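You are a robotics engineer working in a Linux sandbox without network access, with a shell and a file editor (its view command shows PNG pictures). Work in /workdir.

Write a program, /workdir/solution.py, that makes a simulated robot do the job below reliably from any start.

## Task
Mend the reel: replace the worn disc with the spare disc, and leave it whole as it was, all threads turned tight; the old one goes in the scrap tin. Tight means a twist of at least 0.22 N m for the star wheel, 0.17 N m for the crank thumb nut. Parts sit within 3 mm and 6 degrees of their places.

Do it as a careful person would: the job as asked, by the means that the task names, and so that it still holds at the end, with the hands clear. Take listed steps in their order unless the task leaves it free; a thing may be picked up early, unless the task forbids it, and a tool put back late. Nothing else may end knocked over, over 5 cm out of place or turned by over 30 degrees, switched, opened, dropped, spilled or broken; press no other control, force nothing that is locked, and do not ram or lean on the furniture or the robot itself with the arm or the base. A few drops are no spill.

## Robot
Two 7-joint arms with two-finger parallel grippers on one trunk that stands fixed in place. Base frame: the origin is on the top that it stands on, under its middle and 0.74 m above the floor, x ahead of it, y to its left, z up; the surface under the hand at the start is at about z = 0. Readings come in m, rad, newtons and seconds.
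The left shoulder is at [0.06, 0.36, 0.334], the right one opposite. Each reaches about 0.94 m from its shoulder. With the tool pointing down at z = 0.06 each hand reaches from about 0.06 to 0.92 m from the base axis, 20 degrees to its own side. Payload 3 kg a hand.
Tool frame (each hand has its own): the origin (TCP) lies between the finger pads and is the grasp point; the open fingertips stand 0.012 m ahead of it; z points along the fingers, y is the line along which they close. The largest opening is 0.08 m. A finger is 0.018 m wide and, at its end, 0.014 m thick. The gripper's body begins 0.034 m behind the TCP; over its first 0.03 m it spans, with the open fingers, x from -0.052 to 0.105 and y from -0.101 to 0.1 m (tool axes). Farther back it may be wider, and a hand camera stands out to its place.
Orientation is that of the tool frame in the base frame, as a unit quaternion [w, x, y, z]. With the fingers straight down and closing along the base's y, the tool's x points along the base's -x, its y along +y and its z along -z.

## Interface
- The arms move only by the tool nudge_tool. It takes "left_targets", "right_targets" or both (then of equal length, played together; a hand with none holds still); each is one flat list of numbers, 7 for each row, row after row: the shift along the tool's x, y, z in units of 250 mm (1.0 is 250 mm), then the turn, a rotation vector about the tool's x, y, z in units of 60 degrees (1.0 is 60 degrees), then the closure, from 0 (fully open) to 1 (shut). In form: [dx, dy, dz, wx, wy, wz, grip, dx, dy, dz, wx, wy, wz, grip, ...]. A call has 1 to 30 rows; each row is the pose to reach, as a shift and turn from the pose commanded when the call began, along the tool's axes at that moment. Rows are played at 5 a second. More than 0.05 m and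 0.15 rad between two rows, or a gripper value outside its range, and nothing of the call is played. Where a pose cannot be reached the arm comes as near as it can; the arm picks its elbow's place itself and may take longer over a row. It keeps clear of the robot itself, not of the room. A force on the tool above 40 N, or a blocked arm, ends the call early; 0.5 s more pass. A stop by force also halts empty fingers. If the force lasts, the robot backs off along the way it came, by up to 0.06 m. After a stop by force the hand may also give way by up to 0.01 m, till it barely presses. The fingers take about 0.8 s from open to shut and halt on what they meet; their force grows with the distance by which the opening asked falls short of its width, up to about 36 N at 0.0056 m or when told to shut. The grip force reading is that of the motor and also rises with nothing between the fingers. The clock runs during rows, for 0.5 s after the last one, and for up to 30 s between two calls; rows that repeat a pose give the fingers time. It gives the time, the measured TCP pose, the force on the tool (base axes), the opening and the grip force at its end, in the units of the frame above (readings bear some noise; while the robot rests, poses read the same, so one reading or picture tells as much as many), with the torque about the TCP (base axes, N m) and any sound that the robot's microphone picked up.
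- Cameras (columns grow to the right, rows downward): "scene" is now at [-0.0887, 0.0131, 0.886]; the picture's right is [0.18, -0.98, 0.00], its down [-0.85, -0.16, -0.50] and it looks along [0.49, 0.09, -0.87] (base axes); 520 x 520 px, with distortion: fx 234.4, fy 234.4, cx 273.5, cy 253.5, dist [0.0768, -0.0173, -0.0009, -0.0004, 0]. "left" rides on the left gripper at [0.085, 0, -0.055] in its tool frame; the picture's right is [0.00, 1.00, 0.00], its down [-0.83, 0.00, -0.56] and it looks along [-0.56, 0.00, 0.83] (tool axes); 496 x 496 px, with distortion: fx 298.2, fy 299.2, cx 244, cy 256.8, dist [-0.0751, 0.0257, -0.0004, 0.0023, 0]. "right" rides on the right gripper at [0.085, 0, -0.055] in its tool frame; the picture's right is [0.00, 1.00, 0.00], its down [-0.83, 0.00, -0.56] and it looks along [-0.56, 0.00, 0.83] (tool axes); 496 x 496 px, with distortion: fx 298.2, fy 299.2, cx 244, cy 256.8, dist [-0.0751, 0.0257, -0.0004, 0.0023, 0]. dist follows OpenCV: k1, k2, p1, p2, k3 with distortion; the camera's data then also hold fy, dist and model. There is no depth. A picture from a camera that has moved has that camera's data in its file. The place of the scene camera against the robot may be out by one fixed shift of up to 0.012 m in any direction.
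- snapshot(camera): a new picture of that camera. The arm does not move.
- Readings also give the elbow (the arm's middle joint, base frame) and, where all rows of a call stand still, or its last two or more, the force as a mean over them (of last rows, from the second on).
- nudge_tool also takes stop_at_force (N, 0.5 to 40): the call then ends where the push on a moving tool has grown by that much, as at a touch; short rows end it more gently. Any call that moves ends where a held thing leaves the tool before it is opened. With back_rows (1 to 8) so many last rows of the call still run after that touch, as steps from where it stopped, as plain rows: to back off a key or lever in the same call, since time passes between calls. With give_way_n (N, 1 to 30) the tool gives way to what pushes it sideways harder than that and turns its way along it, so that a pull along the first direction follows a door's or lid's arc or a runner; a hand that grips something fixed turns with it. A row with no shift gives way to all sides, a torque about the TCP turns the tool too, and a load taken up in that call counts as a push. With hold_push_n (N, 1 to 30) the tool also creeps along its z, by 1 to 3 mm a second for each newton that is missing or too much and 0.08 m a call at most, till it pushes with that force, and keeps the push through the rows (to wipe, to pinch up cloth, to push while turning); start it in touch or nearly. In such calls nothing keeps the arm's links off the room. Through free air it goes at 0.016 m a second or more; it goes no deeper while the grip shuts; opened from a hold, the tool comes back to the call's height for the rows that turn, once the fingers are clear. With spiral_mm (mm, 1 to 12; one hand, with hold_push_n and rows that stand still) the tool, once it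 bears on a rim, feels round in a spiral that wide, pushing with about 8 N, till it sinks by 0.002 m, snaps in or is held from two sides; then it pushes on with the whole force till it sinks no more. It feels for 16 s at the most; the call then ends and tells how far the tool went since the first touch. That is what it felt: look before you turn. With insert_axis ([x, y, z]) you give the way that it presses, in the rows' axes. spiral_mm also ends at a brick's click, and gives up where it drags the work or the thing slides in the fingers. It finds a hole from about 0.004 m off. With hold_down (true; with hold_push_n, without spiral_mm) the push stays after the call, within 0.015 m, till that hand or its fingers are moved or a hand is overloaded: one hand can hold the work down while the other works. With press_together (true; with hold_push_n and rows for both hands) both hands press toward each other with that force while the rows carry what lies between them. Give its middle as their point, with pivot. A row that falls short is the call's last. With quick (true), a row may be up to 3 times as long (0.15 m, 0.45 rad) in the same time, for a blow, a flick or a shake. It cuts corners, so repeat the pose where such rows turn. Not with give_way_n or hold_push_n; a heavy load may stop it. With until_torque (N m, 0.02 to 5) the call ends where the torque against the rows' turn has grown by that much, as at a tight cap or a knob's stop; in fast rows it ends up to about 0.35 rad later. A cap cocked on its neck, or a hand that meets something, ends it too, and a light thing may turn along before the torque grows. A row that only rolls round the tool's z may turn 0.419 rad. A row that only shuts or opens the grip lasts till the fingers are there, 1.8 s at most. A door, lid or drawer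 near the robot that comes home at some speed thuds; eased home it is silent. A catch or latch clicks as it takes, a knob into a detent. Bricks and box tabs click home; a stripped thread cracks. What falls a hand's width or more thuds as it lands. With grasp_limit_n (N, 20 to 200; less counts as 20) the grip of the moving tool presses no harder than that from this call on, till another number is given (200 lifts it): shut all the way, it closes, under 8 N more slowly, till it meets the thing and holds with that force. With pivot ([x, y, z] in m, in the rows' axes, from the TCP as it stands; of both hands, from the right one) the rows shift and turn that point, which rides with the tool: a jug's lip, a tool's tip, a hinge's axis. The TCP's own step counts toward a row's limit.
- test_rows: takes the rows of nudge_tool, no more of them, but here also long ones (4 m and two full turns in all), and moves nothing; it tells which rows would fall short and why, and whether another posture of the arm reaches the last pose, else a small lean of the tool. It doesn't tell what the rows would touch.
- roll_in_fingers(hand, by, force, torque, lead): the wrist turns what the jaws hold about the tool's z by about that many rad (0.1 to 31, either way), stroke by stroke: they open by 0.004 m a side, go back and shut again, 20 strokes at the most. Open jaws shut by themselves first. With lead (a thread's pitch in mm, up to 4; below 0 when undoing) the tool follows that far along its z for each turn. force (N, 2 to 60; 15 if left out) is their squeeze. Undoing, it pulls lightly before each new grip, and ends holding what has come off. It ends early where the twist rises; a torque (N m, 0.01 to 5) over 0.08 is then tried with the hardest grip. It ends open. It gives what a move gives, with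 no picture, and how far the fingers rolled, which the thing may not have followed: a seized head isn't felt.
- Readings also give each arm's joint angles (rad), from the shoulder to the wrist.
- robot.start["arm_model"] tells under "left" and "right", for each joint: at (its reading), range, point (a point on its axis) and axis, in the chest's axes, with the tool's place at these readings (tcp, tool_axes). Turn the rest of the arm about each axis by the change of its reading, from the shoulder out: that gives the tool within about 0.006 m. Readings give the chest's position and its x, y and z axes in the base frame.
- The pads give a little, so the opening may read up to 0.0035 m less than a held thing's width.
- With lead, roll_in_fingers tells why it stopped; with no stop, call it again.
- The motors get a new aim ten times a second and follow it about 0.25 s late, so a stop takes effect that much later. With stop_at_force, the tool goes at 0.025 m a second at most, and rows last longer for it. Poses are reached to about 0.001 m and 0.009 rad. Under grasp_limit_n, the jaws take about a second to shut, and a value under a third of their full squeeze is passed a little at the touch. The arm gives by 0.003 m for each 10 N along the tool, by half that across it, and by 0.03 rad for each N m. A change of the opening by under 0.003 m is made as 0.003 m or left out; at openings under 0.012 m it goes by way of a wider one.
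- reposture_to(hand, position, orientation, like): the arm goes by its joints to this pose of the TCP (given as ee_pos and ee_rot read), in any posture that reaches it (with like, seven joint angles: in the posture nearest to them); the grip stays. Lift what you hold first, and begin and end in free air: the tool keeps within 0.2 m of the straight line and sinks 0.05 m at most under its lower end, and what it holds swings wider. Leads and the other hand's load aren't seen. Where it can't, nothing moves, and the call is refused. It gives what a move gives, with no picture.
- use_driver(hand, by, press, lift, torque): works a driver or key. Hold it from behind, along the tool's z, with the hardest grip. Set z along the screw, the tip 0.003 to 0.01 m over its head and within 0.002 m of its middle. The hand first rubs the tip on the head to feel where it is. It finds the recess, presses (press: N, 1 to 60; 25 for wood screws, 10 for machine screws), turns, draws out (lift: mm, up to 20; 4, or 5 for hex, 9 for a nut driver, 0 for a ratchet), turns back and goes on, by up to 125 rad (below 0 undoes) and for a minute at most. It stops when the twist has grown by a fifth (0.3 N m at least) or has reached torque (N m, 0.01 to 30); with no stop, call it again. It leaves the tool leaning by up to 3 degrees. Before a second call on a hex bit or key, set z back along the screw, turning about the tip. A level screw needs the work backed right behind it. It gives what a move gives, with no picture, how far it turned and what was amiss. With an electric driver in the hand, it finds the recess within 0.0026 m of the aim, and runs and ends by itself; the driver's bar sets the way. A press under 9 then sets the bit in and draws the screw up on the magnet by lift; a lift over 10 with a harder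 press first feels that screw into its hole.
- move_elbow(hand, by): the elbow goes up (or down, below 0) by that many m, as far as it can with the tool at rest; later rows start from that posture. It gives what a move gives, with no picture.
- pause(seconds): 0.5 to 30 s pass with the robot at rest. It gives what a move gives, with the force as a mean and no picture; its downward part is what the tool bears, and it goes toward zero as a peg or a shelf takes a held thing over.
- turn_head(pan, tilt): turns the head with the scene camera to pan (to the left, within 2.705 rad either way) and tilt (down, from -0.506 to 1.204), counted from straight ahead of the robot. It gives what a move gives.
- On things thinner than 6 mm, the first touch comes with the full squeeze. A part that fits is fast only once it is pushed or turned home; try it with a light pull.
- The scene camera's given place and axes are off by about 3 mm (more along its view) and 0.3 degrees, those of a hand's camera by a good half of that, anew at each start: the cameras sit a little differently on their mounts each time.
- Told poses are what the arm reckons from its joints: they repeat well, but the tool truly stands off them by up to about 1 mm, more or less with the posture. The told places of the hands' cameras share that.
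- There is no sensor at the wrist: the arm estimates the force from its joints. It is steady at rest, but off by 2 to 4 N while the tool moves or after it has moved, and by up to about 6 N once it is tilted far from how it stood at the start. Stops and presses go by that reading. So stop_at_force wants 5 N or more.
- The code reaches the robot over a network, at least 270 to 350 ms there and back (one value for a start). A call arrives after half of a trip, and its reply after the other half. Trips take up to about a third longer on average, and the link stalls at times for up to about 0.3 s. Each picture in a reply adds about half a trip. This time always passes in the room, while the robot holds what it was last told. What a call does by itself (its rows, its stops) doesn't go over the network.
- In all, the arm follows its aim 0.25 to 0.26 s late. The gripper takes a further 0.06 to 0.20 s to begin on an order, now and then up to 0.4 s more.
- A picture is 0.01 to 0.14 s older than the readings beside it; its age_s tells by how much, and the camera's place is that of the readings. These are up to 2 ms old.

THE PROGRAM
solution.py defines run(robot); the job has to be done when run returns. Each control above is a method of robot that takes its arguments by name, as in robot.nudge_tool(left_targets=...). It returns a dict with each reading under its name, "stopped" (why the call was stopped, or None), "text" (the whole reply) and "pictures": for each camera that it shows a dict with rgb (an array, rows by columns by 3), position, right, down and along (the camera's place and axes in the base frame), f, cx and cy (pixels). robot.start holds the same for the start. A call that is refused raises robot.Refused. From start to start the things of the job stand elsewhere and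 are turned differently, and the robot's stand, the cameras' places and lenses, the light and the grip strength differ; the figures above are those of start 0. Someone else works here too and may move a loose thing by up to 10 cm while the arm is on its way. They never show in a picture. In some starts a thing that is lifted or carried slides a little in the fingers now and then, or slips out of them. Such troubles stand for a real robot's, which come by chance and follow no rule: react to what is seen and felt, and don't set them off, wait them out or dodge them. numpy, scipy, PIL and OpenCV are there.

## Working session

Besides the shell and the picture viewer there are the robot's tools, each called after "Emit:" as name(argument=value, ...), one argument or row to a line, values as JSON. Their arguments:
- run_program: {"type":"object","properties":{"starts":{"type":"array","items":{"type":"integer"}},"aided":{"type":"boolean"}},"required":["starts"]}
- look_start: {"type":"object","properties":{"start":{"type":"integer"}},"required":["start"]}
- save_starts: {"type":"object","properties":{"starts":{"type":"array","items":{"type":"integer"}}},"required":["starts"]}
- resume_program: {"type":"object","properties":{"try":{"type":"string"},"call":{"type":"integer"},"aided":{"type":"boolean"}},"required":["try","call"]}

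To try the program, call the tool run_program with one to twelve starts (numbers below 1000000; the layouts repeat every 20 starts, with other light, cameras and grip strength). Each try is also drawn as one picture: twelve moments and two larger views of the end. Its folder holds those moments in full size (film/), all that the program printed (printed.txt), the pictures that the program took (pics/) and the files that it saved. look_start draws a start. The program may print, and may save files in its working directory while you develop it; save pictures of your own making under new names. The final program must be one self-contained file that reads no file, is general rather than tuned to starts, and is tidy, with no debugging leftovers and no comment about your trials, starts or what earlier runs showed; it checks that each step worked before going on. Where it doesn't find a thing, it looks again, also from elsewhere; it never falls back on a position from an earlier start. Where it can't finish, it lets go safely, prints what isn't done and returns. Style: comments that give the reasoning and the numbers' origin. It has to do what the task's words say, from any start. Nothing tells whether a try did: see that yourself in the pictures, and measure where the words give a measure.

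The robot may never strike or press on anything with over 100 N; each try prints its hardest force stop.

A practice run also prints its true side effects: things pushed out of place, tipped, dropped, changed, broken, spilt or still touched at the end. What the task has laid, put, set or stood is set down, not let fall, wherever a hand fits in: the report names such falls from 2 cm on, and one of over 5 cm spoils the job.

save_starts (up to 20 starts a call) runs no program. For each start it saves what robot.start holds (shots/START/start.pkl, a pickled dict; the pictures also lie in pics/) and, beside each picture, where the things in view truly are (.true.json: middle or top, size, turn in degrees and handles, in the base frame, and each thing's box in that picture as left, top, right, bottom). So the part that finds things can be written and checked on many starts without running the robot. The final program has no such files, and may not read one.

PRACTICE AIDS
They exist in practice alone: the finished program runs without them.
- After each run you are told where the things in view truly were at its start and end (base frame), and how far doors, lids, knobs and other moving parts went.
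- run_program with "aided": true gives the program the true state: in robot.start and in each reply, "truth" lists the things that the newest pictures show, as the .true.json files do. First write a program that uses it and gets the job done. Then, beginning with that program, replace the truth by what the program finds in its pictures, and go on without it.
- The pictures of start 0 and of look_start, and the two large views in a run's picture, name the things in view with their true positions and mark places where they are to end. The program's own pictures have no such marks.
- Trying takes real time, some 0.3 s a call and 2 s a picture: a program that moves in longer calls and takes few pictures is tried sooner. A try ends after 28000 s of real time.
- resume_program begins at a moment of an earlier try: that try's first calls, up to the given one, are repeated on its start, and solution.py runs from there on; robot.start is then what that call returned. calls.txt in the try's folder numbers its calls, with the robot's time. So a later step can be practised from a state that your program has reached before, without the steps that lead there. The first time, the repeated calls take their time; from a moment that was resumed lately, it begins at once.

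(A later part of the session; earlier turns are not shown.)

```bash
cd /workdir && cat src/a_head.py src/b_arm.py
```

```text
"""Mend the trolling reel: swap the worn drag disc for the spare and build the reel up again.

The stack on the shaft is, from the top: thumb nut, crank, star wheel, sleeve, cover, pressure
plate, worn disc. The right hand takes these off one by one and stands them on the bench, lays the
worn disc in the tin, and puts the spare disc and the others back in reverse order.

Lengths are in m and angles in degrees, except in the outline models, which are drawn in mm.
"""
from dataclasses import dataclass
from itertools import islice

import cv2
import numpy as np
from scipy.spatial.transform import Rotation

MM = 0.001
UP = np.array([0.0, 0.0, 1.0])


class Trouble(Exception):
    """A step did not work; the text says which."""


class Slipped(Trouble):
    """The part in the hand has left the fingers."""


class Blocked(Trouble):
    """The hand or the arm has met something."""


def spin(angle):
    """Rotation about the vertical, counter-clockwise from above."""
    return Rotation.from_euler('z', angle, degrees=True).as_matrix()


def wrap(angle, period=360.0):
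    return (angle + period / 2) % period - period / 2


def bearing(v):
    return float(np.degrees(np.arctan2(v[1], v[0])))


def hand_axes(heading, tilt=0.0):
    """Tool axes with the camera on the side `heading`, the fingers leaning `tilt` that way."""
    lean = Rotation.from_euler('y', tilt, degrees=True).as_matrix()
    return spin(heading) @ np.diag([1.0, -1.0, -1.0]) @ lean


def heading_of(axes):
    return bearing(axes[:, 1]) + 90.0


def circle(x, y, radius, count=24):
    a = np.arange(count) * 2 * np.pi / count
    return np.c_[x + radius * np.cos(a), y + radius * np.sin(a)]


def box(x0, x1, y0, y1):
    return np.array([[x0, y0], [x1, y0], [x1, y1], [x0, y1]], float)


# ---------------------------------------------------------------------------------------------
# The things. Sizes and heights are measured on the reel; its frame has the origin on the bench
# under the shaft, x toward the crank's knob and y toward the black foot.

STUD_TOP = 0.176    # tip of the shaft
HOVER = 0.34        # travel height: the leaflet's 0.265, the load, and 0.05 that a swing may sink
TIN_FLOOR = 0.004
TIN_OPENING = 0.054
CAMERA = np.array([0.085, 0.0, -0.055])   # in tool axes
CAMERA_TILT = 34.0  # the lean at which it looks straight down
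# The palm would meet the tip of the shaft before upright fingers reach the lowest four parts.
# Leaning this much it passes the shaft by 20 mm and still clears the bench.
LEAN = 45.0
OTHER_LEANS = (0, 15, 30, -12)      # for tight places on the bench


@dataclass(frozen=True, eq=False)
class Thing:
    name: str
    solids: list            # (footprint in mm, top in mm), for keeping clear of it
    seat: float = 0.0       # height of its underside on the reel
    width: float = 0.0      # what the jaws read on it
    opening: float = 0.0    # jaws while passing it
    hold: float = 0.0       # height of the pads' middle over its underside
    tilt: float = 0.0       # lean of the hand that fits it
    aside: float = 0.0      # its axis lies this far along the jaws' line from their middle
    period: float = 0.0     # it looks the same after this turn; 0 for round things
    twist: float = 0.0      # its direction less the hand's heading when gripped

    def anchor(self, tilt):
        """Middle of the underside, in tool axes, when well gripped. The pads' middle is 3 mm
        ahead of the TCP."""
        return np.array([0.0, self.aside, 3 * MM]) + hand_axes(0, tilt).T @ (-self.hold * UP)


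def round_solid(radius, top):
    return [(circle(0, 0, radius), top)]


# Upright pads reach 9 mm below their middle and leaning ones 12.8 mm, so each `hold` leaves 1 to
# 3 mm to whatever the part rests on.
NUT = Thing('thumb nut', round_solid(13, 16), 0.169, 0.024, 0.033, 0.012)
CRANK = Thing('crank', [(box(-41, 66, -11, 11), 23), (circle(55, 0, 11), 38)],
              0.161, 0.022, 0.036, 0.0105, period=360)
# One pad takes an arm's tip (28 mm out) and the other sits in the notch opposite (18 mm out).
# That grip locks by its shape, whereas a grip on two tips slides off under torque.
STAR = Thing('star wheel', round_solid(29, 11), 0.149, 0.045, 0.076, 0.0105,
             aside=-4.4 * MM, period=72, twist=-90)
SLEEVE = Thing('sleeve', round_solid(9, 16), 0.133, 0.017, 0.032, 0.012)
COVER = Thing('cover', round_solid(28, 36), 0.097, 0.055, 0.070, 0.015, LEAN)
PLATE = Thing('pressure plate', round_solid(23, 16), 0.105, 0.045, 0.060, 0.0138, LEAN)
WORN = Thing('worn disc', round_solid(23, 9), 0.096, 0.045, 0.060, 0.0138, LEAN)
SPARE = Thing('spare disc', round_solid(23, 9), 0.096, 0.045, 0.060, 0.0138, LEAN)
STACK = (NUT, CRANK, STAR, SLEEVE, COVER, PLATE, WORN)
REBUILD = (SPARE, PLATE, COVER, SLEEVE, STAR, CRANK, NUT)


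@dataclass(frozen=True)
class Thread:
    start: float    # height of the part's underside where the thread takes it
    length: float   # turn from there to the seat; both threads are right-handed
    sweep: float    # turn of one stroke
    tight: float    # twist that the task asks for, N m
    aim: float      # twist to be read: readings scatter by 0.07 N m, a mean of three by 0.04


# Round the nut the fingers have 36 degrees either way between the crank's knob and counterweight.
# The star's stroke is three of its five arms, so that every grip is the same.
THREADS = {NUT: Thread(0.174, 1900, 72, 0.17, 0.28), STAR: Thread(0.157, 2300, 216, 0.22, 0.34)}

REEL = Thing('reel', [(box(-75, 75, -45, 117), 14), (circle(0, 18, 54), 89),
                      (box(-45, 45, 60, 100), 92), (circle(0, 0, 26), 96), (circle(0, 0, 6), 176)],
             period=360)
TIN = Thing('scrap tin', [(box(x0, x1, y0, y1), 28) for x0, x1, y0, y1 in (
    (-55, 55, -45, -42), (-55, 55, 42, 45), (-55, -52, -45, 45), (52, 55, -45, 45))], period=180)
# The leaflet stands as a tent, 420 mm long, 193 mm deep and 265 mm high.
LEAFLET = Thing('leaflet', [(box(-212, 212, -98 * k / 20, 98 * k / 20), 268 * (21 - k) / 20)
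                            for k in range(1, 21)], period=180)


@dataclass
class Place:
    """Where a thing is: the middle of its underside, and its direction."""
    at: np.ndarray
    yaw: float = 0.0


@dataclass
class Held:
    """What the hand carries: its underside in tool axes, its direction against the heading."""
    part: Thing
    anchor: np.ndarray
    twist: float
    tilt: float


# ---------------------------------------------------------------------------------------------
# Moving the arm

class Arm:
    """One arm. Rows count from the pose last commanded, which the robot does not tell, and under
    load that is not the measured one; so it is kept here, as `p` and `axes`."""

    def __init__(self, robot, side):
        self.robot, self.side, self.reply = robot, side, robot.start
        self.p, self.axes = self.measured()
        self.grip = 0.0
        model = robot.start['arm_model'][side]
        chest = np.array(robot.start['chest position'])
        self.rest = np.array(model['at'])
        self.limits = np.array(model['range'])
        self.joints = np.array(model['point']) + chest
        self.hinges = np.array(model['axis']) / np.linalg.norm(model['axis'], axis=1)[:, None]
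        self.rest_tcp = np.array(model['tcp']) + chest
        self.rest_axes = Rotation.from_matrix(np.array(model['tool_axes']).T).as_matrix()

    def read(self, name):
        return self.reply[f'{self.side}_{name}']

    def measured(self):
        w, x, y, z = self.read('ee_rot')
        return np.array(self.read('ee_pos')), Rotation.from_quat([x, y, z, w]).as_matrix()

    def catch_up(self):
        """After a stop, the robot goes on from the measured pose."""
        self.p, self.axes = self.measured()
        if 'left the tool' in (self.reply['stopped'] or ''):
            raise Slipped('a part slipped out of the fingers')

    def forward(self, angles):
        """TCP, tool axes, and a point on and the direction of each joint's axis."""
        turn, shift, points, hinges = np.eye(3), np.zeros(3), [], []
        for joint, hinge, angle in zip(self.joints, self.hinges, angles - self.rest):
            points.append(turn @ joint + shift)
            hinges.append(turn @ hinge)
            step = cv2.Rodrigues(hinges[-1] * angle)[0]
            turn, shift = step @ turn, step @ (shift - points[-1]) + points[-1]
        return turn @ self.rest_tcp + shift, turn @ self.rest_axes, np.array(points), np.array(hinges)

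    def easy_heading(self, p):
        """The heading at which the last joint is in the middle of its range."""
        return bearing(p - self.joints[0]) + 225.0

    def posture(self, p, axes, angles=None):
        """Elbow-up joint angles for a pose, 0.15 rad inside their limits; None if there are none."""
        low, high = self.limits[:, 0] + 0.15, self.limits[:, 1] - 0.15
        if angles is None:
            roll = self.limits[6].mean() - np.radians(wrap(heading_of(axes) - self.easy_heading(p)))
            angles = np.array([np.radians(bearing(p - self.joints[0])), 0.1, 0, 2.1, 0, 1.0, roll])
        for step in range(40):
            tcp, now, points, hinges = self.forward(angles)
            miss = np.r_[p - tcp, 0.3 * cv2.Rodrigues(axes @ now.T)[0].ravel()]
            jacobian = np.r_[np.cross(hinges, tcp - points).T, 0.3 * hinges.T]
            inverse = jacobian.T @ np.linalg.inv(jacobian @ jacobian.T + 1e-4 * np.eye(6))
            change = inverse @ miss
            if step < 28:
                # The spare freedom keeps the elbow over the arm and the joints off their limits.
                wish = 0.5 * (np.maximum(0, low + 0.3 - angles) - np.maximum(0, angles - high + 0.3))
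                wish[2] -= 0.3 * angles[2]
                change += wish - inverse @ jacobian @ wish
            angles = np.clip(angles + change * min(1, 0.4 / (np.abs(change).max() + 1e-9)), low, high)
        # Nothing is known of the room beside the robot, so the arm stays within its stand's width.
        inside = points[:, 1].min() > self.joints[0, 1] - 0.09
        return angles if inside and np.linalg.norm(miss) < 0.5 * MM else None

    def rows(self, poses):
        return [float(v) for p, axes, grip in poses for v in np.r_[
            self.axes.T @ (p - self.p) / 0.25,
            Rotation.from_matrix(self.axes.T @ axes).as_rotvec() / (np.pi / 3), grip]]

    def play(self, poses, **options):
        """Go through (TCP, axes, grip) poses; False if one of the options ended that early."""
        for first in range(0, len(poses), 30):
            batch = poses[first:first + 30]
            self.reply = self.robot.nudge_tool(**{f'{self.side}_targets': self.rows(batch)}, **options)
            goal, axes, self.grip = batch[-1]
            stop = self.reply['stopped']
            if not stop:
                self.p, self.axes = goal, axes
                if np.linalg.norm(self.measured()[0] - goal) > 0.008:
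                    self.catch_up()
                    raise Blocked('the arm fell short of a pose')
                continue
            if "row's line" in stop:
                way = (goal - self.p) / (np.linalg.norm(goal - self.p) + 1e-9)
                self.p = self.p + way * (way @ (self.measured()[0] - self.p))
            else:
                self.catch_up()
            if not options or 'limit' in stop or 'blocked' in stop:
                raise Blocked(f'the arm was {stop}')
            return False
        return True

    def line(self, p, step):
        count = max(1, int(np.ceil(np.linalg.norm(p - self.p) / step)))
        return [(self.p + (p - self.p) * i / count, self.axes, self.grip) for i in range(1, count + 1)]

    def move(self, p):
        """Straight through free air. The arm lags by a row, so the last one is given twice."""
        poses = self.line(p, 0.04)
        self.play(poses + poses[-1:])

    def steer(self, p, axes):
        """A short move with a turn about the vertical."""
        turn = wrap(heading_of(axes) - heading_of(self.axes))
        count = int(max(abs(turn) / 8, np.linalg.norm(p - self.p) / 0.04)) + 1
        poses = [(self.p + (p - self.p) * i / count, spin(turn * i / count) @ self.axes, self.grip)
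                 for i in range(1, count + 1)]
        self.play(poses + poses[-1:])

    def feel(self, z, force=5.0):
        """Straight up or down to height z; False if something was met on the way."""
        return self.play(self.line(np.r_[self.p[:2], z], 4 * MM), stop_at_force=force)

    def spiral(self, way):
        """Feel round on a ledge, pushing lightly up or down, till the held part gets past it."""
        self.reply = self.robot.nudge_tool(
            **{f'{self.side}_targets': self.rows([(self.p, self.axes, self.grip)] * 2)},
            hold_push_n=6, spiral_mm=3, insert_axis=(self.axes.T @ way).tolist())
        self.catch_up()

    def rise(self, z):
        if self.p[2] < z - MM:
            self.move(np.r_[self.p[:2], z])

    def jaws(self, opening):
        self.play([(self.p, self.axes, 1 - opening / 0.08)])
        return self.read('opening')

    def swing(self, p, axes, angles):
        """To a pose by the joints. This also ends any drift of the elbow and of the kept pose."""
        x, y, z, w = Rotation.from_matrix(axes).as_quat().tolist()
        try:
            self.reply = self.robot.reposture_to(
                hand=self.side, position=p.tolist(), orientation=[w, x, y, z], like=angles.tolist())
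        except self.robot.Refused:
            return False
        if self.reply['stopped'] or np.linalg.norm(self.measured()[0] - p) > 0.005:
            self.catch_up()
            return False
        self.p, self.axes = p, axes
        return True

    def can_reach(self, p):
        """Whether the way straight to p is clear of the robot's own body and limits."""
        rows = self.rows(self.line(p, 0.04))
        return 'every row is in reach' in self.robot.test_rows(**{f'{self.side}_targets': rows})['text']

    def roll(self, angle):
        """Round the tool's own upright axis, where rows may be 24 degrees."""
        count = int(np.ceil(abs(angle) / 23))
        return [(self.p, spin(angle * i / count) @ self.axes, self.grip) for i in range(1, count + 1)]

    def orbit(self, centre, angle, climb):
        """Round an upright thread through `centre`; rows that also shift may turn 8.6 degrees."""
        poses = []
        for a in np.linspace(0, angle, int(np.ceil(abs(angle) / 8)) + 1)[1:]:
            p = centre + spin(a) @ (self.p - centre) + UP * climb * a / angle
            poses.append((p, spin(a) @ self.axes, self.grip))
        return poses
```

```bash
cd /workdir && cat src/c_room.py
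```

```text
# ---------------------------------------------------------------------------------------------
# Keeping clear of things

def block(xs, ys, zs, step):
    """Points on the faces of a box given in mm."""
    grid = np.stack(np.meshgrid(*[np.linspace(a, b, int(np.ceil((b - a) / step)) + 1)
                                  for a, b in (xs, ys, zs)]), -1).reshape(-1, 3)
    return grid[((grid == grid.min(0)) | (grid == grid.max(0))).any(1)] * MM


# The gripper's body in tool axes, from its data sheet and from pictures of it: palm, motor
# housing, box, camera with its bracket, and wrist.
BODY = np.vstack([block((-21, 21), (-102, 102), (-64, -34), 10),
                  block((-33, 33), (-102, 102), (-105, -64), 14),
                  block((-53, -28), (-35, 35), (-86, -47), 10),
                  block((74, 114), (-24, 24), (-86, -49), 10),
                  block((30, 80), (-24, 24), (-90, -68), 12),
                  block((-46, 46), (-46, 46), (-200, -105), 16)])


def hand_points(opening):
    """The hand in tool axes. A finger is 14 mm thick at the pad and stands 26 mm out higher up."""
    finger = []
    for z in np.arange(12, -37, -4.0):
        out = np.interp(-z, [4, 25], [14.5, 26])
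        finger += [(x, y, z) for x in (-9.5, -3, 3, 9.5) for y in np.linspace(0, out, 5)]
    finger = np.array(finger) * MM + [0, opening / 2, 0]
    return np.vstack([finger, finger * [1, -1, 1], BODY])


def footprints(thing, place):
    return [(outline * MM @ spin(place.yaw)[:2, :2].T + place.at[:2], place.at[2] + top * MM)
            for outline, top in thing.solids]


class HeightMap:
    """The height of whatever stands on the bench, grown by a margin. The hand comes down from
    above, so a pose that is over the map has a clear way to it as well."""
    CELL, CORNER, SIZE = 2 * MM, np.array([-0.3, -0.8]), 800
    # The robot's post and the feet of its two arms, with the left arm's shoulder.
    ROBOT = [(circle(0, 0, 0.06), 1.0), (circle(0.06, 0.36, 0.14), 0.45), (circle(0.06, -0.36, 0.12), 0.2)]

    def __init__(self, places, margin):
        self.top = np.full((self.SIZE, self.SIZE), -1.0, np.float32)
        solids = self.ROBOT + [s for thing, place in places.items() for s in footprints(thing, place)]
        for outline, top in sorted(solids, key=lambda solid: solid[1]):
            cv2.fillPoly(self.top, [self.cells(outline)], float(top + margin / 2))
        across = 2 * round(margin / self.CELL) + 1
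        self.top = cv2.dilate(self.top, cv2.getStructuringElement(cv2.MORPH_ELLIPSE, (across, across)))

    def cells(self, points):
        return np.clip(np.rint((points[..., :2] - self.CORNER) / self.CELL), 0, self.SIZE - 1).astype(np.int32)

    def clears(self, points):
        cells = self.cells(points)
        return bool((points[:, 2] > self.top[cells[:, 1], cells[:, 0]]).all())

    def room(self, spots):
        """Distance from each spot to the nearest thing."""
        cells = self.cells(spots)
        away = cv2.distanceTransform((self.top < 0).astype(np.uint8), cv2.DIST_L2, 5)
        return away[cells[:, 1], cells[:, 0]] * self.CELL


def arm_points(arm, angles):
    """The underside of the wrist and the forearm, as balls of 65 mm radius. The forearm reaches
    the wrist from one side, 70 mm along the sixth joint's axis."""
    _, _, joints, hinges = arm.forward(angles)
    forearm = joints[4] + np.array([(0, 0.07), (-0.06, 0.06), (-0.12, 0.05), (-0.18, 0.03)]) @ hinges[4:6]
    balls = np.vstack([forearm, np.linspace(joints[4], joints[6], 4)])
    shell = np.vstack([np.c_[circle(0, 0, r, 12), np.full(12, -np.sqrt(0.065 ** 2 - r ** 2))]
                       for r in (0.0, 0.035, 0.055, 0.065)])
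    return (balls[:, None] + shell).reshape(-1, 3)


@dataclass
class Approach:
    """A hand pose, the point above it from where the hand comes down, and the joint angles there."""
    p: np.ndarray
    axes: np.ndarray
    above: np.ndarray
    angles: np.ndarray
    ease: float     # rad to the nearest joint limit, less if the hand cannot start from high up


def easiest(ways):
    return sorted(filter(None, ways), key=lambda way: -way.ease)


class Bench:
    """What stands where, and where that leaves room for the hand."""

    def __init__(self, arm):
        self.arm, self.places = arm, {}

    def on_reel(self, part):
        """Whether a part is on the shaft."""
        place = self.places.get(part)
        return bool(place and place.at[2] > 0.09 and np.linalg.norm((place.at - self.places[REEL].at)[:2]) < 0.005)

    def in_tin(self, part):
        place, tin = self.places.get(part), self.places[TIN]
        return bool(place and (np.abs((place.at - tin.at) @ spin(tin.yaw)) < [0.045, 0.035, 0.01]).all())

    def heights(self, margin, but=None):
        return HeightMap({t: place for t, place in self.places.items() if t is not but}, margin)

    def approach(self, heights, at, heading, tilt, anchor, opening):
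        """The pose that brings the tool's point `anchor` to `at`, if the hand can come down to it."""
        axes = hand_axes(heading, tilt)
        p = at - axes @ anchor
        if not heights.clears(p + hand_points(opening) @ axes.T):
            return None
        low = self.arm.posture(p, axes)
        if low is None or not heights.clears(arm_points(self.arm, low)):
            return None
        # Near its own foot the arm cannot lift the hand far without throwing the elbow back.
        for z in (HOVER, 0.28, 0.22, 0.16):
            above = np.r_[p[:2], max(p[2], z)]
            high = self.arm.posture(above, axes, low)
            if high is not None:
                play = np.abs(np.array([low, high])[:, :, None] - self.arm.limits).min()
                return Approach(p, axes, above, high, play - (HOVER - z))
        return None

    def clear_swing(self, start, end):
        """Whether the hand, with 15 mm more for a load, passes over everything between two postures."""
        heights, hand = self.heights(0.02), hand_points(0.08)
        for angles in np.linspace(start, end, 25):
            p, axes = self.arm.forward(angles)[:2]
            if not heights.clears(np.vstack([p + hand @ axes.T - 0.015 * UP, arm_points(self.arm, angles)])):
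                return False
        return True

    def twist(self, part):
        """The crank is held with the camera on the knob's side, where it sees its direction best,
        unless the wrist then lacks the 40 degrees either way that the nut needs."""
        reel = self.places[REEL]
        if part is CRANK and abs(wrap(reel.yaw - self.arm.easy_heading(reel.at))) > 115:
            return 180.0
        return part.twist

    def at_reel(self, part, anchor, headings):
        """Ways to hold a part at its seat. The grips are laid out to fit the reel and its stack."""
        heights = HeightMap({t: place for t, place in self.places.items() if t is LEAFLET}, 0.02)
        at = self.places[REEL].at + part.seat * UP
        return easiest(self.approach(heights, at, heading, part.tilt, anchor, part.opening)
                       for heading in headings)

    def grips(self, part, tilt):
        """Ways to take a part from the bench, first those that leave a wide berth."""
        place = self.places[part]
        headings = place.yaw - self.twist(part) + np.arange(0, 360, part.period or 10)
        for margin, ease in ((0.016, 0.4), (0.005, 0.0)):
            heights = self.heights(margin, but=part)
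            ways = easiest(self.approach(heights, place.at, heading, tilt, part.anchor(tilt), part.opening)
                           for heading in headings)
            yield from (way for way in ways if way.ease > ease)

    def spots(self, heights, radius):
        """Free spots, the best first: close to other things so as to save room, but away from the
        tin and the spare disc, round which the leaning hand needs some 0.17 m."""
        # The robot stands square on the top, so that reaches as far to the sides as its two feet,
        # and as far ahead as anything stands on it.
        ahead = max(outline[:, 0].max() for thing, place in self.places.items()
                    for outline, _ in footprints(thing, place))
        grid = np.mgrid[0.18:min(ahead, 0.8) - radius:0.02, -0.36:0.29:0.02].reshape(2, -1).T
        room = heights.room(grid)
        cost = room + 0.3 * np.linalg.norm(grid - self.places[REEL].at[:2], axis=1) + 0.2 * grid[:, 1]
        for thing in (TIN, SPARE):
            if thing in self.places and not self.on_reel(thing):
                cost += 4 * np.maximum(0, 0.17 - np.linalg.norm(grid - self.places[thing].at[:2], axis=1))
        return [np.r_[grid[i], 0.0] for i in np.argsort(cost) if room[i] > radius + 0.02]

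    def parkings(self, held, retake):
        """Ways to stand the held part on the bench so that a hand leaning `retake` can get it again."""
        part = held.part
        for margin, ease in ((0.016, 0.45), (0.007, 0.2)):
            heights = self.heights(margin)

            def best(spot, tilt, anchor):
                ways = easiest(self.approach(heights, spot, heading, tilt, anchor, part.opening)
                               for heading in range(0, 360, 20))
                return [way for way in ways[:1] if way.ease > ease]

            for spot in self.spots(heights, 0.06 if part is CRANK else part.width / 2 + 4 * MM):
                if retake == held.tilt or best(spot, retake, part.anchor(retake)):
                    yield from best(spot, held.tilt, held.anchor)

    def into_tin(self, held):
        """Ways to lay the held disc in the tin. The rim may keep a leaning hand a little above the
        floor; the jaws then open by only 4 mm a side, or they would wedge the tin."""
        tin, heights = self.places[TIN], self.heights(4 * MM)
        for gap, ease in ((0, 0.4), (4, 0.4), (8, 0.4), (0, 0), (4, 0), (8, 0), (12, 0)):
            ways = easiest(self.approach(heights, tin.at + spin(heading) @ [ahead, 0, TIN_FLOOR + gap * MM],
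                                         heading, held.tilt, held.anchor, TIN_OPENING)
                           for heading in tin.yaw + np.arange(0, 360, 10) for ahead in (0, 10 * MM))
            yield from (way for way in ways if way.ease > ease)

    def overlooks(self, at, height):
        """Ways to have the camera look straight down on a point from that height."""
        heights = self.heights(0.03)
        return easiest(self.approach(heights, np.r_[at[:2], height], heading, CAMERA_TILT, CAMERA, 0.08)
                       for heading in range(0, 360, 30))
```

```bash
cd /workdir && cat src/e_job.py
```

```text
# ---------------------------------------------------------------------------------------------
# The job

class Job:
    def __init__(self, robot):
        self.robot = robot
        self.arm = Arm(robot, 'right')
        self.bench = Bench(self.arm)
        self.places = self.bench.places
        self.held = None
        self.fitted = []
        self.tin_leans = [*OTHER_LEANS, LEAN]
        self.way, self.blocked = None, []   # the latest approach, and those that met something
        self.ceiling = HOVER                # where the hand came down from, and goes back up to
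        self.camera_shift = np.zeros(3)     # how the camera sits off its told place, in tool axes

    @property
    def shaft(self):
        return self.places[REEL].at

    def load(self):
        """Where the held part is."""
        p, axes = self.arm.measured()
        return Place(p + axes @ self.held.anchor, heading_of(axes) + self.held.twist)

    # Getting about

    def swing(self, way):
        now = np.array(self.arm.read('joint angles'))
        if not self.bench.clear_swing(now, way.angles):
            detours = (via for via in self.bench.overlooks(self.shaft, 0.5)
                       if self.bench.clear_swing(now, via.angles) and self.bench.clear_swing(via.angles, way.angles))
            via = next(detours, None)
            if via is None or not self.arm.swing(via.above, via.axes, via.angles):
                return False
            self.ceiling = via.above[2]
        return self.arm.swing(way.above, way.axes, way.angles)

    def untroubled_first(self, ways):
        troubled = []
        for way in ways:
            if any(np.linalg.norm(way.p - bad.p) < 0.02 and way.axes[:, 1] @ bad.axes[:, 1] > 0.8
                   for bad in self.blocked):
                troubled.append(way)
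            else:
                yield way
        yield from troubled

    def go_over(self, ways):
        """Swing to above the first of these poses that the robot can come down to; None if none."""
        self.arm.rise(self.ceiling)
        for way in islice(self.untroubled_first(ways), 10):
            if self.swing(way):
                self.way, self.ceiling = way, way.above[2]
                if self.arm.can_reach(way.p):
                    return way
        return None

    def go_to_reel(self, part, anchor, headings):
        way = self.go_over(self.bench.at_reel(part, anchor, headings))
        if way is None:
            raise Trouble(f'the hand cannot get to the seat of the {part.name}')
        return way

    # Looking

    def look(self):
        picture = self.robot.snapshot(camera='right')['pictures']['right']
        p, axes = self.arm.measured()
        view = View(picture, axes @ self.camera_shift)
        view.hide_hand(p, axes, self.arm.read('opening'))
        return view

    def look_down(self, at, height=0.48):
        """From 0.48 m the picture takes in 0.4 m all round."""
        return self.look() if self.go_over(self.bench.overlooks(at, height)) else None

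    def sight(self, thing, reach=0.012, turn=15):
        """Check that a thing is about where it was, and note just where."""
        place = find(self.look(), thing, self.places[thing], reach, turn)
        if place is None:
            raise Trouble(f'the {thing.name} is not where it was')
        self.places[thing] = place
        return place

    def search(self, thing, near):
        """Look for a thing on the bench, first from over `near`, then from all round it."""
        for step in [np.zeros(3)] + [spin(a) @ [0.15, 0, 0] for a in (-90, 0, 180, 90, -45, -135)]:
            view = self.look_down(near + step)
            others = {t: place for t, place in self.places.items() if t is not thing}
            place = view and find_anywhere(view, thing, others)
            if place:
                self.places[thing] = place
                return True
        return False

    def take_stock(self):
        """Look over the loose things, and go after any that someone has moved."""
        for thing, place in list(self.places.items()):
            if thing in (REEL, LEAFLET) or self.bench.on_reel(thing):
                continue
            view = self.look_down(place.at, 0.42)
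            now = view and find(view, thing, place, 0.012, 15)
            if now:
                self.places[thing] = now
            elif not self.search(thing, place.at):
                raise Trouble(f'the {thing.name} is nowhere to be seen')

    def track_down(self, part):
        """Find a part that has left the fingers."""
        if not self.search(part, self.arm.p * [1, 1, 0]):
            raise Trouble(f'the {part.name} is nowhere to be seen')

    def survey(self):
        idle = Arm(self.robot, 'left')
        idle.move(np.array([0.30, 0.50, 0.45]))     # in front of its own shoulder, over everything
        scene = View(self.robot.snapshot(camera='scene')['pictures']['scene'])
        guess = spot_reel(scene)
        view = self.look_down(guess)
        reel = self.places[REEL] = find_anywhere(view, REEL, {})
        for part in STACK:
            self.places[part] = Place(reel.at + part.seat * UP, reel.yaw)
        self.places[LEAFLET] = find_leaflet([scene, view], reel)
        for thing in (TIN, SPARE):
            if not self.search(thing, reel.at + [0, -0.1, 0]):
                raise Trouble(f'the {thing.name} is nowhere to be seen')
        self.align()

    def align(self):
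        reel = self.places[REEL]
        easy = self.arm.easy_heading(reel.at)
        seen = []
        for heading, tilt in ((easy - 90, 0), (easy + 90, 0), (easy + 30, LEAN), (easy - 90, LEAN)):
            way = self.bench.approach(self.bench.heights(0.01), reel.at + 0.235 * UP, heading, tilt, np.zeros(3), 0.08)
            if way and self.go_over([way]):
                self.arm.move(way.p)
                seen.append(find(self.look(), REEL, reel, 0.008, 4))
        self.places[REEL] = seen[0]

    # Holding and letting go

    def close_on(self, part, tilt, z):
        """Shut the jaws on a part whose underside is at height z."""
        # The pads have a recess, so they may read up to 5 mm less on the same part.
        if not -5 * MM < self.arm.jaws(0) - part.width < 2.5 * MM:
            self.arm.jaws(part.opening)
            raise Trouble(f'the jaws did not close on the {part.name}')
        p, axes = self.arm.measured()
        anchor = part.anchor(tilt)
        anchor += axes.T @ UP * (z - (p + axes @ anchor)[2])
        self.held = Held(part, anchor, self.bench.twist(part), tilt)

    def off_in_grip(self):
        """How far the camera sees the held part from where it is taken to be, in tool axes."""
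        held, expected = self.held, self.load()
        seen = find(self.look(), held.part, expected, 6 * MM, 10)
        if seen is None or abs(wrap(seen.yaw - expected.yaw, held.part.period or 1)) > 5:
            raise Trouble(f'the {held.part.name} sits awry in the fingers')
        return self.arm.axes.T @ (seen.at - expected.at)

    def let_go(self, opening, place=None):
        part = self.held.part
        self.places[part] = place or self.load()
        self.arm.jaws(opening)
        self.held = None

    def lower(self, z):
        """Down until the load bears, which should be with its underside at z. Gives the rest of
        the way that was not made. A stop high up is tried twice, since noise can cause one."""
        for _ in range(2):
            self.arm.feel(self.arm.p[2] + z - self.load().at[2] - 4 * MM)
            short = self.load().at[2] - z
            if short < 3 * MM:
                break
        return short

    def set_down(self, retake):
        """Stand the held part on the bench, where a hand leaning `retake` can get it again."""
        part = self.held.part
        way = self.go_over(self.bench.parkings(self.held, retake))
        if way is None:
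            raise Trouble(f'there is no room for the {part.name}')
        self.arm.move(way.p + 0.045 * UP)
        if abs(self.lower(0.0)) > 8 * MM:
            raise Blocked(f'something is in the way of the {part.name}')
        place = self.load()
        self.let_go(part.opening, Place(place.at * [1, 1, 0], place.yaw))
        self.arm.move(self.arm.p + 0.05 * UP)
        self.sight(part)

    def pick_up(self, part, tilts):
        """Take a part from the bench, with the first of these leans that has room."""
        for tilt in tilts:
            way = self.go_over(self.bench.grips(part, tilt))
            if way:
                break
        else:
            raise Trouble(f'the hand cannot get at the {part.name}')
        arm, heading = self.arm, heading_of(way.axes)
        arm.jaws(part.opening)

        def aim(reach):
            place = self.sight(part, reach)
            turn = wrap(place.yaw - self.bench.twist(part) - heading, part.period) if part.period else 0
            axes = hand_axes(heading + turn, tilt)
            return place.at - axes @ part.anchor(tilt), axes

        p, axes = aim(0.012)
        arm.move(p + 0.05 * UP)
        p, axes = aim(0.008)
        arm.steer(p + 0.035 * UP, axes)
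        if not arm.feel(p[2]):
            if arm.p[2] > p[2] + 3 * MM:
                raise Blocked(f'the fingers met something over the {part.name}')
            arm.move(arm.p + MM * UP)
        self.sight(part, 4 * MM)
        self.close_on(part, tilt, 0.0)
        # The jaws have centred it along their line; across that the camera tells where it is.
        self.held.anchor += self.off_in_grip() * [1, 0, 1]
        del self.places[part]
        arm.move(arm.p + 0.04 * UP)

    def get(self, part):
        """Have a part in the hand as it must be held on the reel. Where the leaning hand has no
        room, another one first moves it into the open."""
        self.pick_up(part, (part.tilt, *OTHER_LEANS) if part.tilt else (0,))
        if self.held.tilt != part.tilt:
            self.set_down(part.tilt)
            self.pick_up(part, (part.tilt,))

    # On the shaft

    def grip_on_reel(self, part, headings):
        way = self.go_to_reel(part, part.anchor(part.tilt), headings)
        self.arm.jaws(part.opening)
        self.arm.move(np.r_[way.p[:2], 0.22])
        z = self.places[part].at[2]
        self.look()
        if not any(self.arm.feel(way.p[2] + z - part.seat, force) for force in (8, 6)):
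            raise Blocked(f'the fingers met something over the {part.name}')
        self.close_on(part, part.tilt, z)

    def lift_off(self):
        """Draw the held part up the shaft, feeling round wherever its bore catches on a ledge."""
        arm = self.arm
        top = arm.p[2] + STUD_TOP + 0.014 - self.load().at[2]
        for _ in range(5):
            if arm.p[2] > top or arm.feel(top, 6):
                self.places.pop(self.held.part, None)
                return
            arm.spiral(UP)
        raise Trouble(f'the {self.held.part.name} sticks on the shaft')

    def slide_on(self, z, slack):
        """Bring the held part down the shaft till its underside is at z, feeling round on each ledge."""
        for _ in range(5):
            if self.lower(z) < slack:
                return
            self.arm.spiral(-UP)
        raise Trouble(f'the {self.held.part.name} does not go down the shaft')

    def offer(self, headings):
        """Hold the part just over the shaft, and check that it has not slid in the fingers."""
        arm, held = self.arm, self.held
        way = self.go_to_reel(held.part, held.anchor, headings)
        arm.move(way.p + (STUD_TOP + 0.014 - held.part.seat) * UP)
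        if np.linalg.norm(self.off_in_grip()[[0, 2]]) > 1.5 * MM:
            raise Trouble(f'the {held.part.name} slid in the fingers')

    # Threads

    def stroke_middle(self, part):
        if part is NUT:
            return self.places[REEL].yaw - self.bench.twist(CRANK)
        return self.arm.easy_heading(self.shaft)

    def feel_axis(self, part):
        """Shut jaws centre on a threaded part, which tells where the shaft is along their line."""
        p, axes = self.arm.measured()
        line = axes[:, 1] * [1, 1, 0]
        off = line @ (p - self.shaft) + part.aside
        self.places[REEL].at = self.shaft + 0.2 * np.clip(off, -1.5 * MM, 1.5 * MM) * line

    def regrip(self, part, back):
        """Open, roll back and shut again, on a part that the thread holds."""
        arm, z = self.arm, self.places[part].at[2]
        axes = hand_axes(heading_of(arm.axes) + back)
        p = self.shaft + z * UP - axes @ part.anchor(0)
        loose = 1 - part.opening / 0.08
        self.held = None
        arm.play([(arm.p, arm.axes, loose)] + [(q, turned, loose) for q, turned, _ in arm.roll(back)]
                 + [(p, axes, loose)] * 2)
        self.close_on(part, 0, z)
        self.feel_axis(part)

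    def turn(self, part, angle, **options):
        """Turn the held part on its thread (above 0 undoes it), following its climb."""
        thread, z = THREADS[part], self.places[part].at[2]
        goal = np.clip(z + angle * (thread.start - part.seat) / thread.length, part.seat, thread.start)
        whole = self.arm.play(self.arm.orbit(self.shaft, angle, goal - z), **options)
        self.places[part] = Place(self.shaft + goal * UP, self.load().yaw)
        return whole

    def turn_to_seat(self, part):
        thread = THREADS[part]
        return thread.length * (self.places[part].at[2] - part.seat) / (thread.start - part.seat)

    def comes_away(self):
        """A pull of 3 mm is 10 N on a thread that still holds, and the hand then hardly rises."""
        arm = self.arm
        low = np.r_[arm.p[:2], arm.measured()[0][2]]
        arm.play([(low + 3 * MM * UP, arm.axes, arm.grip)] * 2)
        free = arm.measured()[0][2] - low[2] > 1.6 * MM and arm.feel(low[2] + 7 * MM, 6)
        if not free:
            arm.play([(low, arm.axes, arm.grip)] * 2)
        return free

    def take_hold(self, part, heading):
        """Grip a part that is on its thread, about this heading."""
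        if part is STAR:
            self.go_to_reel(part, part.anchor(0), [heading])
            self.arm.move(np.r_[self.arm.p[:2], 0.22])
            heading += wrap(self.sight(part, 2 * MM, 36).yaw - part.twist - heading, part.period)
        self.grip_on_reel(part, [heading])

    def unscrew(self, part):
        thread = THREADS[part]
        self.take_hold(part, self.stroke_middle(part) - thread.sweep / 2)
        for _ in range(int(1.6 * thread.length / thread.sweep)):
            self.turn(part, thread.sweep)
            self.feel_axis(part)
            if self.turn_to_seat(part) > 0.7 * thread.length and self.comes_away():
                return
            self.regrip(part, -thread.sweep)
        raise Trouble(f'the {part.name} does not come off')

    def start_thread(self, part):
        """Lay the held part on its thread and give it a first stroke, till a pull finds it fast."""
        thread = THREADS[part]
        for _ in range(4):
            self.offer([self.stroke_middle(part) + thread.sweep / 2])
            self.slide_on(thread.start, 1.5 * MM)
            self.arm.move(self.arm.p - MM * UP)     # about 3 N, to let the thread bite
            self.places[part] = Place(self.shaft + thread.start * UP)
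            self.turn(part, -thread.sweep)
            if not self.comes_away():
                return
            self.lift_off()
        raise Trouble(f'the thread does not take the {part.name}')

    def tighten(self, part):
        """Whole strokes till most of a turn before the seat; what they read is the reading's zero.
        Then small steps, with the twist read at rest: at the seat it grows by 0.025 N m a degree."""
        arm, thread = self.arm, THREADS[part]
        first = self.stroke_middle(part) + thread.sweep / 2
        running, twists = [], [0.0] * 12

        def roll_back():
            back = wrap(first - heading_of(arm.axes) - 120) + 120
            self.regrip(part, back - wrap(back, part.period) if part.period else back)

        while self.turn_to_seat(part) > 250 + thread.sweep:
            roll_back()
            if not self.turn(part, -thread.sweep, until_torque=0.4):
                break
            running.append(arm.read('torque')[2])
        zero = np.median(running) if running else 0.0
        for _ in range(int(900 / thread.sweep)):
            roll_back()
            turned = 0
            while turned < thread.sweep:
                step = 2 if max(twists[-2:]) > 0.14 else 6
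                self.turn(part, -step)
                turned += step
                twists.append(arm.read('torque')[2] - zero)
                # Weak pads slip short of the aim; a long mean, with its smaller scatter, then decides.
                if np.mean(twists[-3:]) > thread.aim or np.mean(twists[-12:]) > thread.tight + 0.05:
                    print(f'{part.name} tight: {np.mean(twists[-3:]):.2f} N m')
                    return
        raise Trouble(f'the {part.name} does not get tight')

    # The steps

    def headings(self, part):
        return [self.places[REEL].yaw - self.bench.twist(part)] if part is CRANK else range(0, 360, 15)

    def remove(self, part):
        if part in THREADS:
            self.unscrew(part)
        else:
            self.grip_on_reel(part, self.headings(part))
        self.lift_off()
        self.off_in_grip()
        if part is not WORN:
            self.set_down(part.tilt)

    def scrap(self, part):
        """Lay the disc in the tin. If the hand has no room there, take the disc with another lean."""
        if not self.held:
            self.pick_up(part, (tilt for tilt in self.tin_leans
                                if any(self.bench.into_tin(Held(part, part.anchor(tilt), 0, tilt)))))
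        way = self.go_over(self.bench.into_tin(self.held))
        if way is None:
            self.tin_leans.remove(self.held.tilt)
            return self.set_down(0)
        planned = self.places[TIN].at
        for above in (0.09, 0.05):
            self.arm.move(way.p + self.sight(TIN).at - planned + above * UP)
        self.sight(TIN, 4 * MM)
        self.arm.feel(way.p[2] - MM)
        if self.load().at[2] > TIN_FLOOR + 0.016:
            raise Blocked('the hand met something over the tin')
        self.let_go(TIN_OPENING, Place(self.load().at * [1, 1, 0] + TIN_FLOOR * UP))
        self.arm.feel(self.arm.p[2] + 0.05)
        self.sight(TIN)
        self.sight(part, 0.03)

    def fit(self, part):
        if not self.bench.on_reel(part):
            self.get(part)
            if part in THREADS:
                self.start_thread(part)
        elif part in THREADS:
            self.take_hold(part, self.stroke_middle(part) - THREADS[part].sweep / 2)
        else:
            self.grip_on_reel(part, self.headings(part))
            self.lift_off()
        if part in THREADS:
            self.tighten(part)
        else:
            self.offer(self.headings(part))
            self.slide_on(part.seat, 3 * MM)
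        self.let_go(part.opening, Place(self.shaft + part.seat * UP, self.load().yaw))
        self.arm.feel(0.22, 8)
        self.sight(part, 3 * MM)
        self.fitted.append(part)

    def next_step(self):
        """What is to do next follows from where the parts are; None when the job is done."""
        if self.bench.on_reel(WORN):
            return self.remove, next(part for part in STACK if self.bench.on_reel(part))
        if not self.bench.in_tin(WORN):
            return self.scrap, WORN
        return next(((self.fit, part) for part in REBUILD if part not in self.fitted), None)

    # When a step has gone wrong

    def get_clear(self, slipped):
        """Free the hand of the reel, leaving a part on its thread but taking any other along."""
        arm, held = self.arm, self.held
        if held and (slipped or arm.read('opening') < held.part.width / 2):
            self.places.pop(held.part, None)
            self.held = None
            arm.jaws(held.part.opening)
        elif held and held.part in THREADS and self.bench.on_reel(held.part):
            self.let_go(held.part.opening, self.places[held.part])
        elif held and np.linalg.norm((self.load().at - self.shaft)[:2]) < 0.01:
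            self.lift_off()
        elif held:
            self.places.pop(held.part, None)
        arm.feel(max(arm.p[2], min(arm.p[2] + 0.06, self.ceiling)), 12)

    def recover(self, trouble):
        """Get back to an empty hand, with the place of every thing known."""
        if isinstance(trouble, Blocked) and self.way:
            self.blocked.append(self.way)
        self.get_clear(isinstance(trouble, Slipped))
        self.take_stock()
        if self.held:
            self.set_down(self.held.part.tilt)
        for part in STACK + (SPARE,):
            if part not in self.places:
                self.track_down(part)
```

```bash
cd /workdir && cat dev/stub.py dev/harness.py dev/build.py dev/cam.py dev/keep.sh dev/mont.py; ls data/029_start18 | head; ls data/029_start18/pics | wc -l; ls data/029_start18/pics | head
```

```text
# ---- dev: truth instead of vision
import pickle, traceback
NAMES = {NUT: 'crank thumb nut', CRANK: 'reel crank', STAR: 'star wheel', SLEEVE: 'spacer sleeve', COVER: 'drag cover', PLATE: 'pressure plate',
         WORN: 'worn disc', SPARE: 'spare disc', TIN: 'troll scrap', LEAFLET: 'leaflet', REEL: 'drag cover'}
class Dev: truth = {}; known = {}; queries = []; snaps = 0; job = None
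def true_place(thing, T):
    t = T.get(NAMES[thing])
    if thing is TIN and not t: t = T.get('scrap tin')
    if thing is REEL and not t: t = T.get('crank thumb nut')
    if not t: return None
    c = np.array(t.get('centre', t.get('top')), float); yaw = t['yaw']
    c -= spin(yaw) @ [{CRANK: 0.0125, STAR: 0.00235}.get(thing, 0), 0, 0]
    c[2] = (t.get('foot_top_z') or [0])[0] if thing not in (REEL, TIN, LEAFLET) else 0
    return Place(c, yaw)
def note(view, thing, guess, reach, turn, kind):
    tp = true_place(thing, view.truth); j = Dev.job
    Dev.queries.append(dict(snap=view.snap, kind=kind, thing=thing.name, guess=guess and (guess.at.copy(), guess.yaw), reach=reach, turn=turn,
        true=tp and (tp.at, tp.yaw), truth=view.truth, hand=getattr(view, 'hand', None), held=j.held and (j.held.part.name, j.held.anchor.copy(), j.held.twist, j.held.tilt),
        places={t.name: (p.at.copy(), p.yaw) for t, p in j.places.items() if p}))
    return tp
class View:
    def __init__(self, picture, shift=0): self.truth = Dev.truth; self.snap = Dev.snaps
    def hide_hand(self, p, axes, opening): self.hand = (p, axes, opening)
def find(view, thing, guess, reach, turn):
    tp = note(view, thing, guess, reach, turn, 'near') or true_place(thing, Dev.known) and (print('  (not in view)', thing.name) or guess)
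    if tp is None or np.abs(tp.at - guess.at)[:2].max() > reach: print('  FIND fails', thing.name, tp, guess); return None
    return Place(np.r_[tp.at[:2], guess.at[2]], guess.yaw + wrap(tp.yaw - guess.yaw, thing.period) if thing.period else guess.yaw)
def find_anywhere(view, thing, others): return note(view, thing, None, None, None, 'any')
def spot_reel(scene): return note(scene, REEL, None, None, None, 'scene').at
def find_leaflet(views, reel):
    return note(views[1], LEAFLET, None, None, None, 'leaflet') or true_place(LEAFLET, Dev.known)


# ---- dev harness
class Spy:
    def __init__(s, robot): s.r = robot; s.start = robot.start; s.Refused = robot.Refused; s.n = 0; s.log = open('trace.txt', 'w'); s.ymin = 0; s.t = 0
    def __getattr__(s, name):
        f = getattr(s.r, name)
        def call(**kw):
            try: rep = f(**kw)
            except s.r.Refused as e:
                s.log.write(f'REFUSED {name} {e}\n'); print('  REFUSED', name, str(e)[:200]); raise
            s.n += 1
            if name == 'snapshot':
                Dev.snaps += 1; Dev.truth = {t['name']: t for t in rep.get('truth', [])}; Dev.known.update(Dev.truth)
            who = '/'.join(fr.name for fr in traceback.extract_stack()[-6:-1] if fr.name not in ('play', 'call', 'run'))
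            if 'right_ee_pos' in rep:
                g = lambda v, k=1, n=1: ' '.join('%.*f' % (n, x * k) for x in v)
                w, x, y, z = rep['right_ee_rot']; R = Rotation.from_quat([x, y, z, w]).as_matrix(); s.ymin = min(s.ymin, rep['right_elbow'][1])
                s.log.write(f"{s.n} t{rep['t']:.0f} {who} p {g(rep['right_ee_pos'], 1000)} h {heading_of(R):.1f} F {g(rep['right_force'])} Tz {rep['right_torque'][2]} w {rep['right_opening'] * 1000:.1f} ff {rep['right_finger_force']}"
                            + (f" q {g(rep['right_joint angles'], 1, 2)}" if name == 'reposture_to' or 'rise' in who else '') + f" {(rep.get('stopped') or '')[-110:]} {rep.get('sound') or ''}\n")
                if rep.get('sound'): print('  SOUND', s.n, rep['sound'])
                s.t = rep['t']
            else: s.log.write(f"{s.n} {who} {name} {rep['text'][:160] if name == 'test_rows' else Dev.snaps}\n")
            s.log.flush()
            return rep
        return call
def dump_state(job):
    return dict(places={t.name: (p.at.tolist(), float(p.yaw)) for t, p in job.places.items()}, p=job.arm.p.tolist(), axes=job.arm.axes.tolist(), grip=job.arm.grip, ceiling=float(job.ceiling), shift=job.camera_shift.tolist())
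def run(robot):
    robot = Spy(robot); Dev.known.update({t['name']: t for t in robot.start.get('truth', [])}); states = {}
    try:
        first = 0
        if RESUME:
            robot.start = dict(robot.start, arm_model=RESUME['arm_model'])
        job = Dev.job = Job(robot)
        if RESUME:
            things = {t.name: t for t in NAMES}; first = RESUME['step']
            job.places.update({things[n]: Place(np.array(a), y) for n, (a, y) in RESUME['places'].items()})
            job.arm.p, job.arm.axes, job.arm.grip, job.ceiling, job.camera_shift = np.array(RESUME['p']), np.array(RESUME['axes']), RESUME['grip'], RESUME['ceiling'], np.array(RESUME['shift'])
        else: job.survey()
        troubles = 0; i = first - 1
        if RESUME: job.fitted = [things[n] for n in RESUME.get('fitted', ['spare disc', 'pressure plate'][:max(0, first - 7)])]
        while True:
            todo = job.next_step()
            if not todo: break
            step, part = todo; i += 1
            if not job.held: states[i] = dict(dump_state(job), step=i, call=robot.n + (RESUME['call'] if RESUME else 0), arm_model=robot.start['arm_model'], fitted=[p.name for p in job.fitted])
            print(f'step {i} {step.__name__} {part.name} call {robot.n} t {robot.t:.0f} shaft', (job.shaft[:2] * 1000).round(2))
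            try: step(part)
            except Trouble as e1:
                e = e1
                while True:
                    troubles += 1; print('  TROUBLE', robot.n, e); job.look(); print('    ', part.name, [(t.get('centre'), t['yaw'], t.get('tilt')) for n, t in Dev.truth.items() if n == NAMES[part]])
                    if troubles > 5: raise
                    try: job.recover(e); break
                    except Trouble as e2: e = e2
        job.arm.rise(job.ceiling); job.look(); print('DONE', robot.n, robot.t, 'elbow y', robot.ymin)
    except Exception:
        print(traceback.format_exc()[-900:]); job.look()
    print({n: (t.get('centre'), t['yaw'], t.get('tilt')) for n, t in Dev.truth.items()})
    pickle.dump(dict(queries=Dev.queries, states=states), open('dev.pkl', 'wb'))
"""build.py MODE [run step]: MODE stub | dev | final"""
import sys,pickle,glob
S='/workdir/src/'; D='/workdir/dev/'; mode=sys.argv[1]; rd=lambda f: open(f).read()
base=rd(S+'a_head.py')+'\n\n'+rd(S+'b_arm.py').rstrip()+'\n\n\n'+rd(S+'c_room.py')
res='None'
if len(sys.argv)>2:
    d=glob.glob(f'/workdir/runs/{sys.argv[2]}_*')[0]; st=pickle.load(open(glob.glob(d+'/**/dev.pkl',recursive=True)[0],'rb'))['states'][int(sys.argv[3])]; res=repr(st); print(d,'call',st['call'])
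if mode=='stub': out=base+rd(D+'stub.py')+rd(S+'e_job.py')+f'\nRESUME = {res}\n'+rd(D+'harness.py')
open('/workdir/solution.py','w').write(out)
import json,cv2,numpy as np
class Cam:
    def __init__(s,d,rgb=None):
        s.p=np.array(d['position'],float); s.R=np.c_[d['right'],d['down'],d['along']].astype(float)
        s.K=np.array([[d['f'],0,d['cx']],[0,d.get('fy',d['f']),d['cy']],[0,0,1.]]); s.D=np.array(d.get('dist',[0]*5),float)
        s.rgb=rgb if rgb is not None else d.get('rgb')
    def proj(s,P):
        P=np.asarray(P,float); c=(P-s.p)@s.R; z=np.maximum(c[...,2],1e-4); x=c[...,0]/z; y=c[...,1]/z; r=x*x+y*y
        k1,k2,p1,p2,k3=s.D; f=1+k1*r+k2*r*r+k3*r**3
        return np.stack([s.K[0,0]*(x*f+2*p1*x*y+p2*(r+2*x*x))+s.K[0,2], s.K[1,1]*(y*f+p1*(r+2*y*y)+2*p2*x*y)+s.K[1,2]],-1)
    def ray(s,uv):
        n=cv2.undistortPoints(np.asarray(uv,float).reshape(-1,1,2),s.K,s.D).reshape(-1,2)
        return np.c_[n,np.ones(len(n))]@s.R.T
    def onz(s,uv,z):
        r=s.ray(uv); return s.p+r*((z-s.p[2])/r[:,2])[:,None]
def load(f):
    f=f.replace('.png','')
    return Cam(json.load(open(f+'.json')),cv2.imread(f+'.png')[...,::-1].copy())
def ortho(c,o,u,v,ru,rv,res=0.0001,grid=0.005):
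    us=np.arange(ru[0],ru[1],res); vs=np.arange(rv[1],rv[0],-res)
    P=np.array(o)+us[None,:,None]*np.array(u)+vs[:,None,None]*np.array(v)
    m=c.proj(P).astype(np.float32); im=cv2.remap(c.rgb,m[...,0],m[...,1],cv2.INTER_CUBIC)[...,::-1].copy()
    im=(255*(im/255.)**0.7).astype(np.uint8)
    if grid:
        ov=im.copy()
        for a in np.arange(np.ceil(ru[0]/grid),ru[1]/grid)*grid:
            x=int(round((a-ru[0])/res)); cv2.line(ov,(x,0),(x,im.shape[0]),(0,255,0),1); cv2.putText(im,'%d'%round(a*1000),(x+2,12),0,0.4,(0,255,255),1)
        for a in np.arange(np.ceil(rv[0]/grid),rv[1]/grid)*grid:
            y=int(round((rv[1]-a)/res)); cv2.line(ov,(0,y),(im.shape[1],y),(0,255,0),1); cv2.putText(im,'%d'%round(a*1000),(2,y-2),0,0.4,(0,255,255),1)
        im=cv2.addWeighted(im,0.75,ov,0.25,0)
    return im
#!/bin/bash
# copy the pictures of runs into data/
for d in /workdir/runs/$1_*; do n=$(basename $d); mkdir -p /workdir/data/$n; cp -r $d/pics $d/dev.pkl $d/trace.txt $d/printed.txt /workdir/data/$n/ 2>/dev/null; done; du -sh /workdir/data
import sys,cv2,numpy as np
def mont(files,out,cols=3,scale=1.0,crop=None,rot=False):
    ims=[]
    for f in files:
        im=cv2.imread(f) if isinstance(f,str) else f
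        if crop: im=im[crop[1]:crop[3],crop[0]:crop[2]]
        if rot: im=im[::-1,::-1]
        im=cv2.resize(im,None,fx=scale,fy=scale,interpolation=cv2.INTER_CUBIC)
        if isinstance(f,str): cv2.putText(im,'/'.join(f.split('/')[-3::2]).replace('.png',''),(3,14),0,0.5,(0,255,255),1)
        ims.append(im)
    h=max(i.shape[0] for i in ims); w=max(i.shape[1] for i in ims)
    ims=[np.pad(i,((0,h-i.shape[0]),(0,w-i.shape[1]),(0,0))) for i in ims]
    while len(ims)%cols: ims.append(np.zeros_like(ims[0]))
    cv2.imwrite(out,np.vstack([np.hstack(ims[i:i+cols]) for i in range(0,len(ims),cols)]))
if __name__=='__main__':
    import argparse
    a=argparse.ArgumentParser(); a.add_argument('files',nargs='+'); a.add_argument('-o',default='/workdir/pics/m.png'); a.add_argument('-c',type=int,default=3); a.add_argument('-s',type=float,default=1); a.add_argument('--crop',type=int,nargs=4); a.add_argument('-r',action='store_true')
    a=a.parse_args(); mont(a.files,a.o,a.c,a.s,a.crop,a.r)
dev.pkl
pics
printed.txt
trace.txt
178
000_left.json
000_left.png
000_right.json
000_right.png
000_scene.json
000_scene.png
002_scene.json
002_scene.png
005_right.json
005_right.png
```

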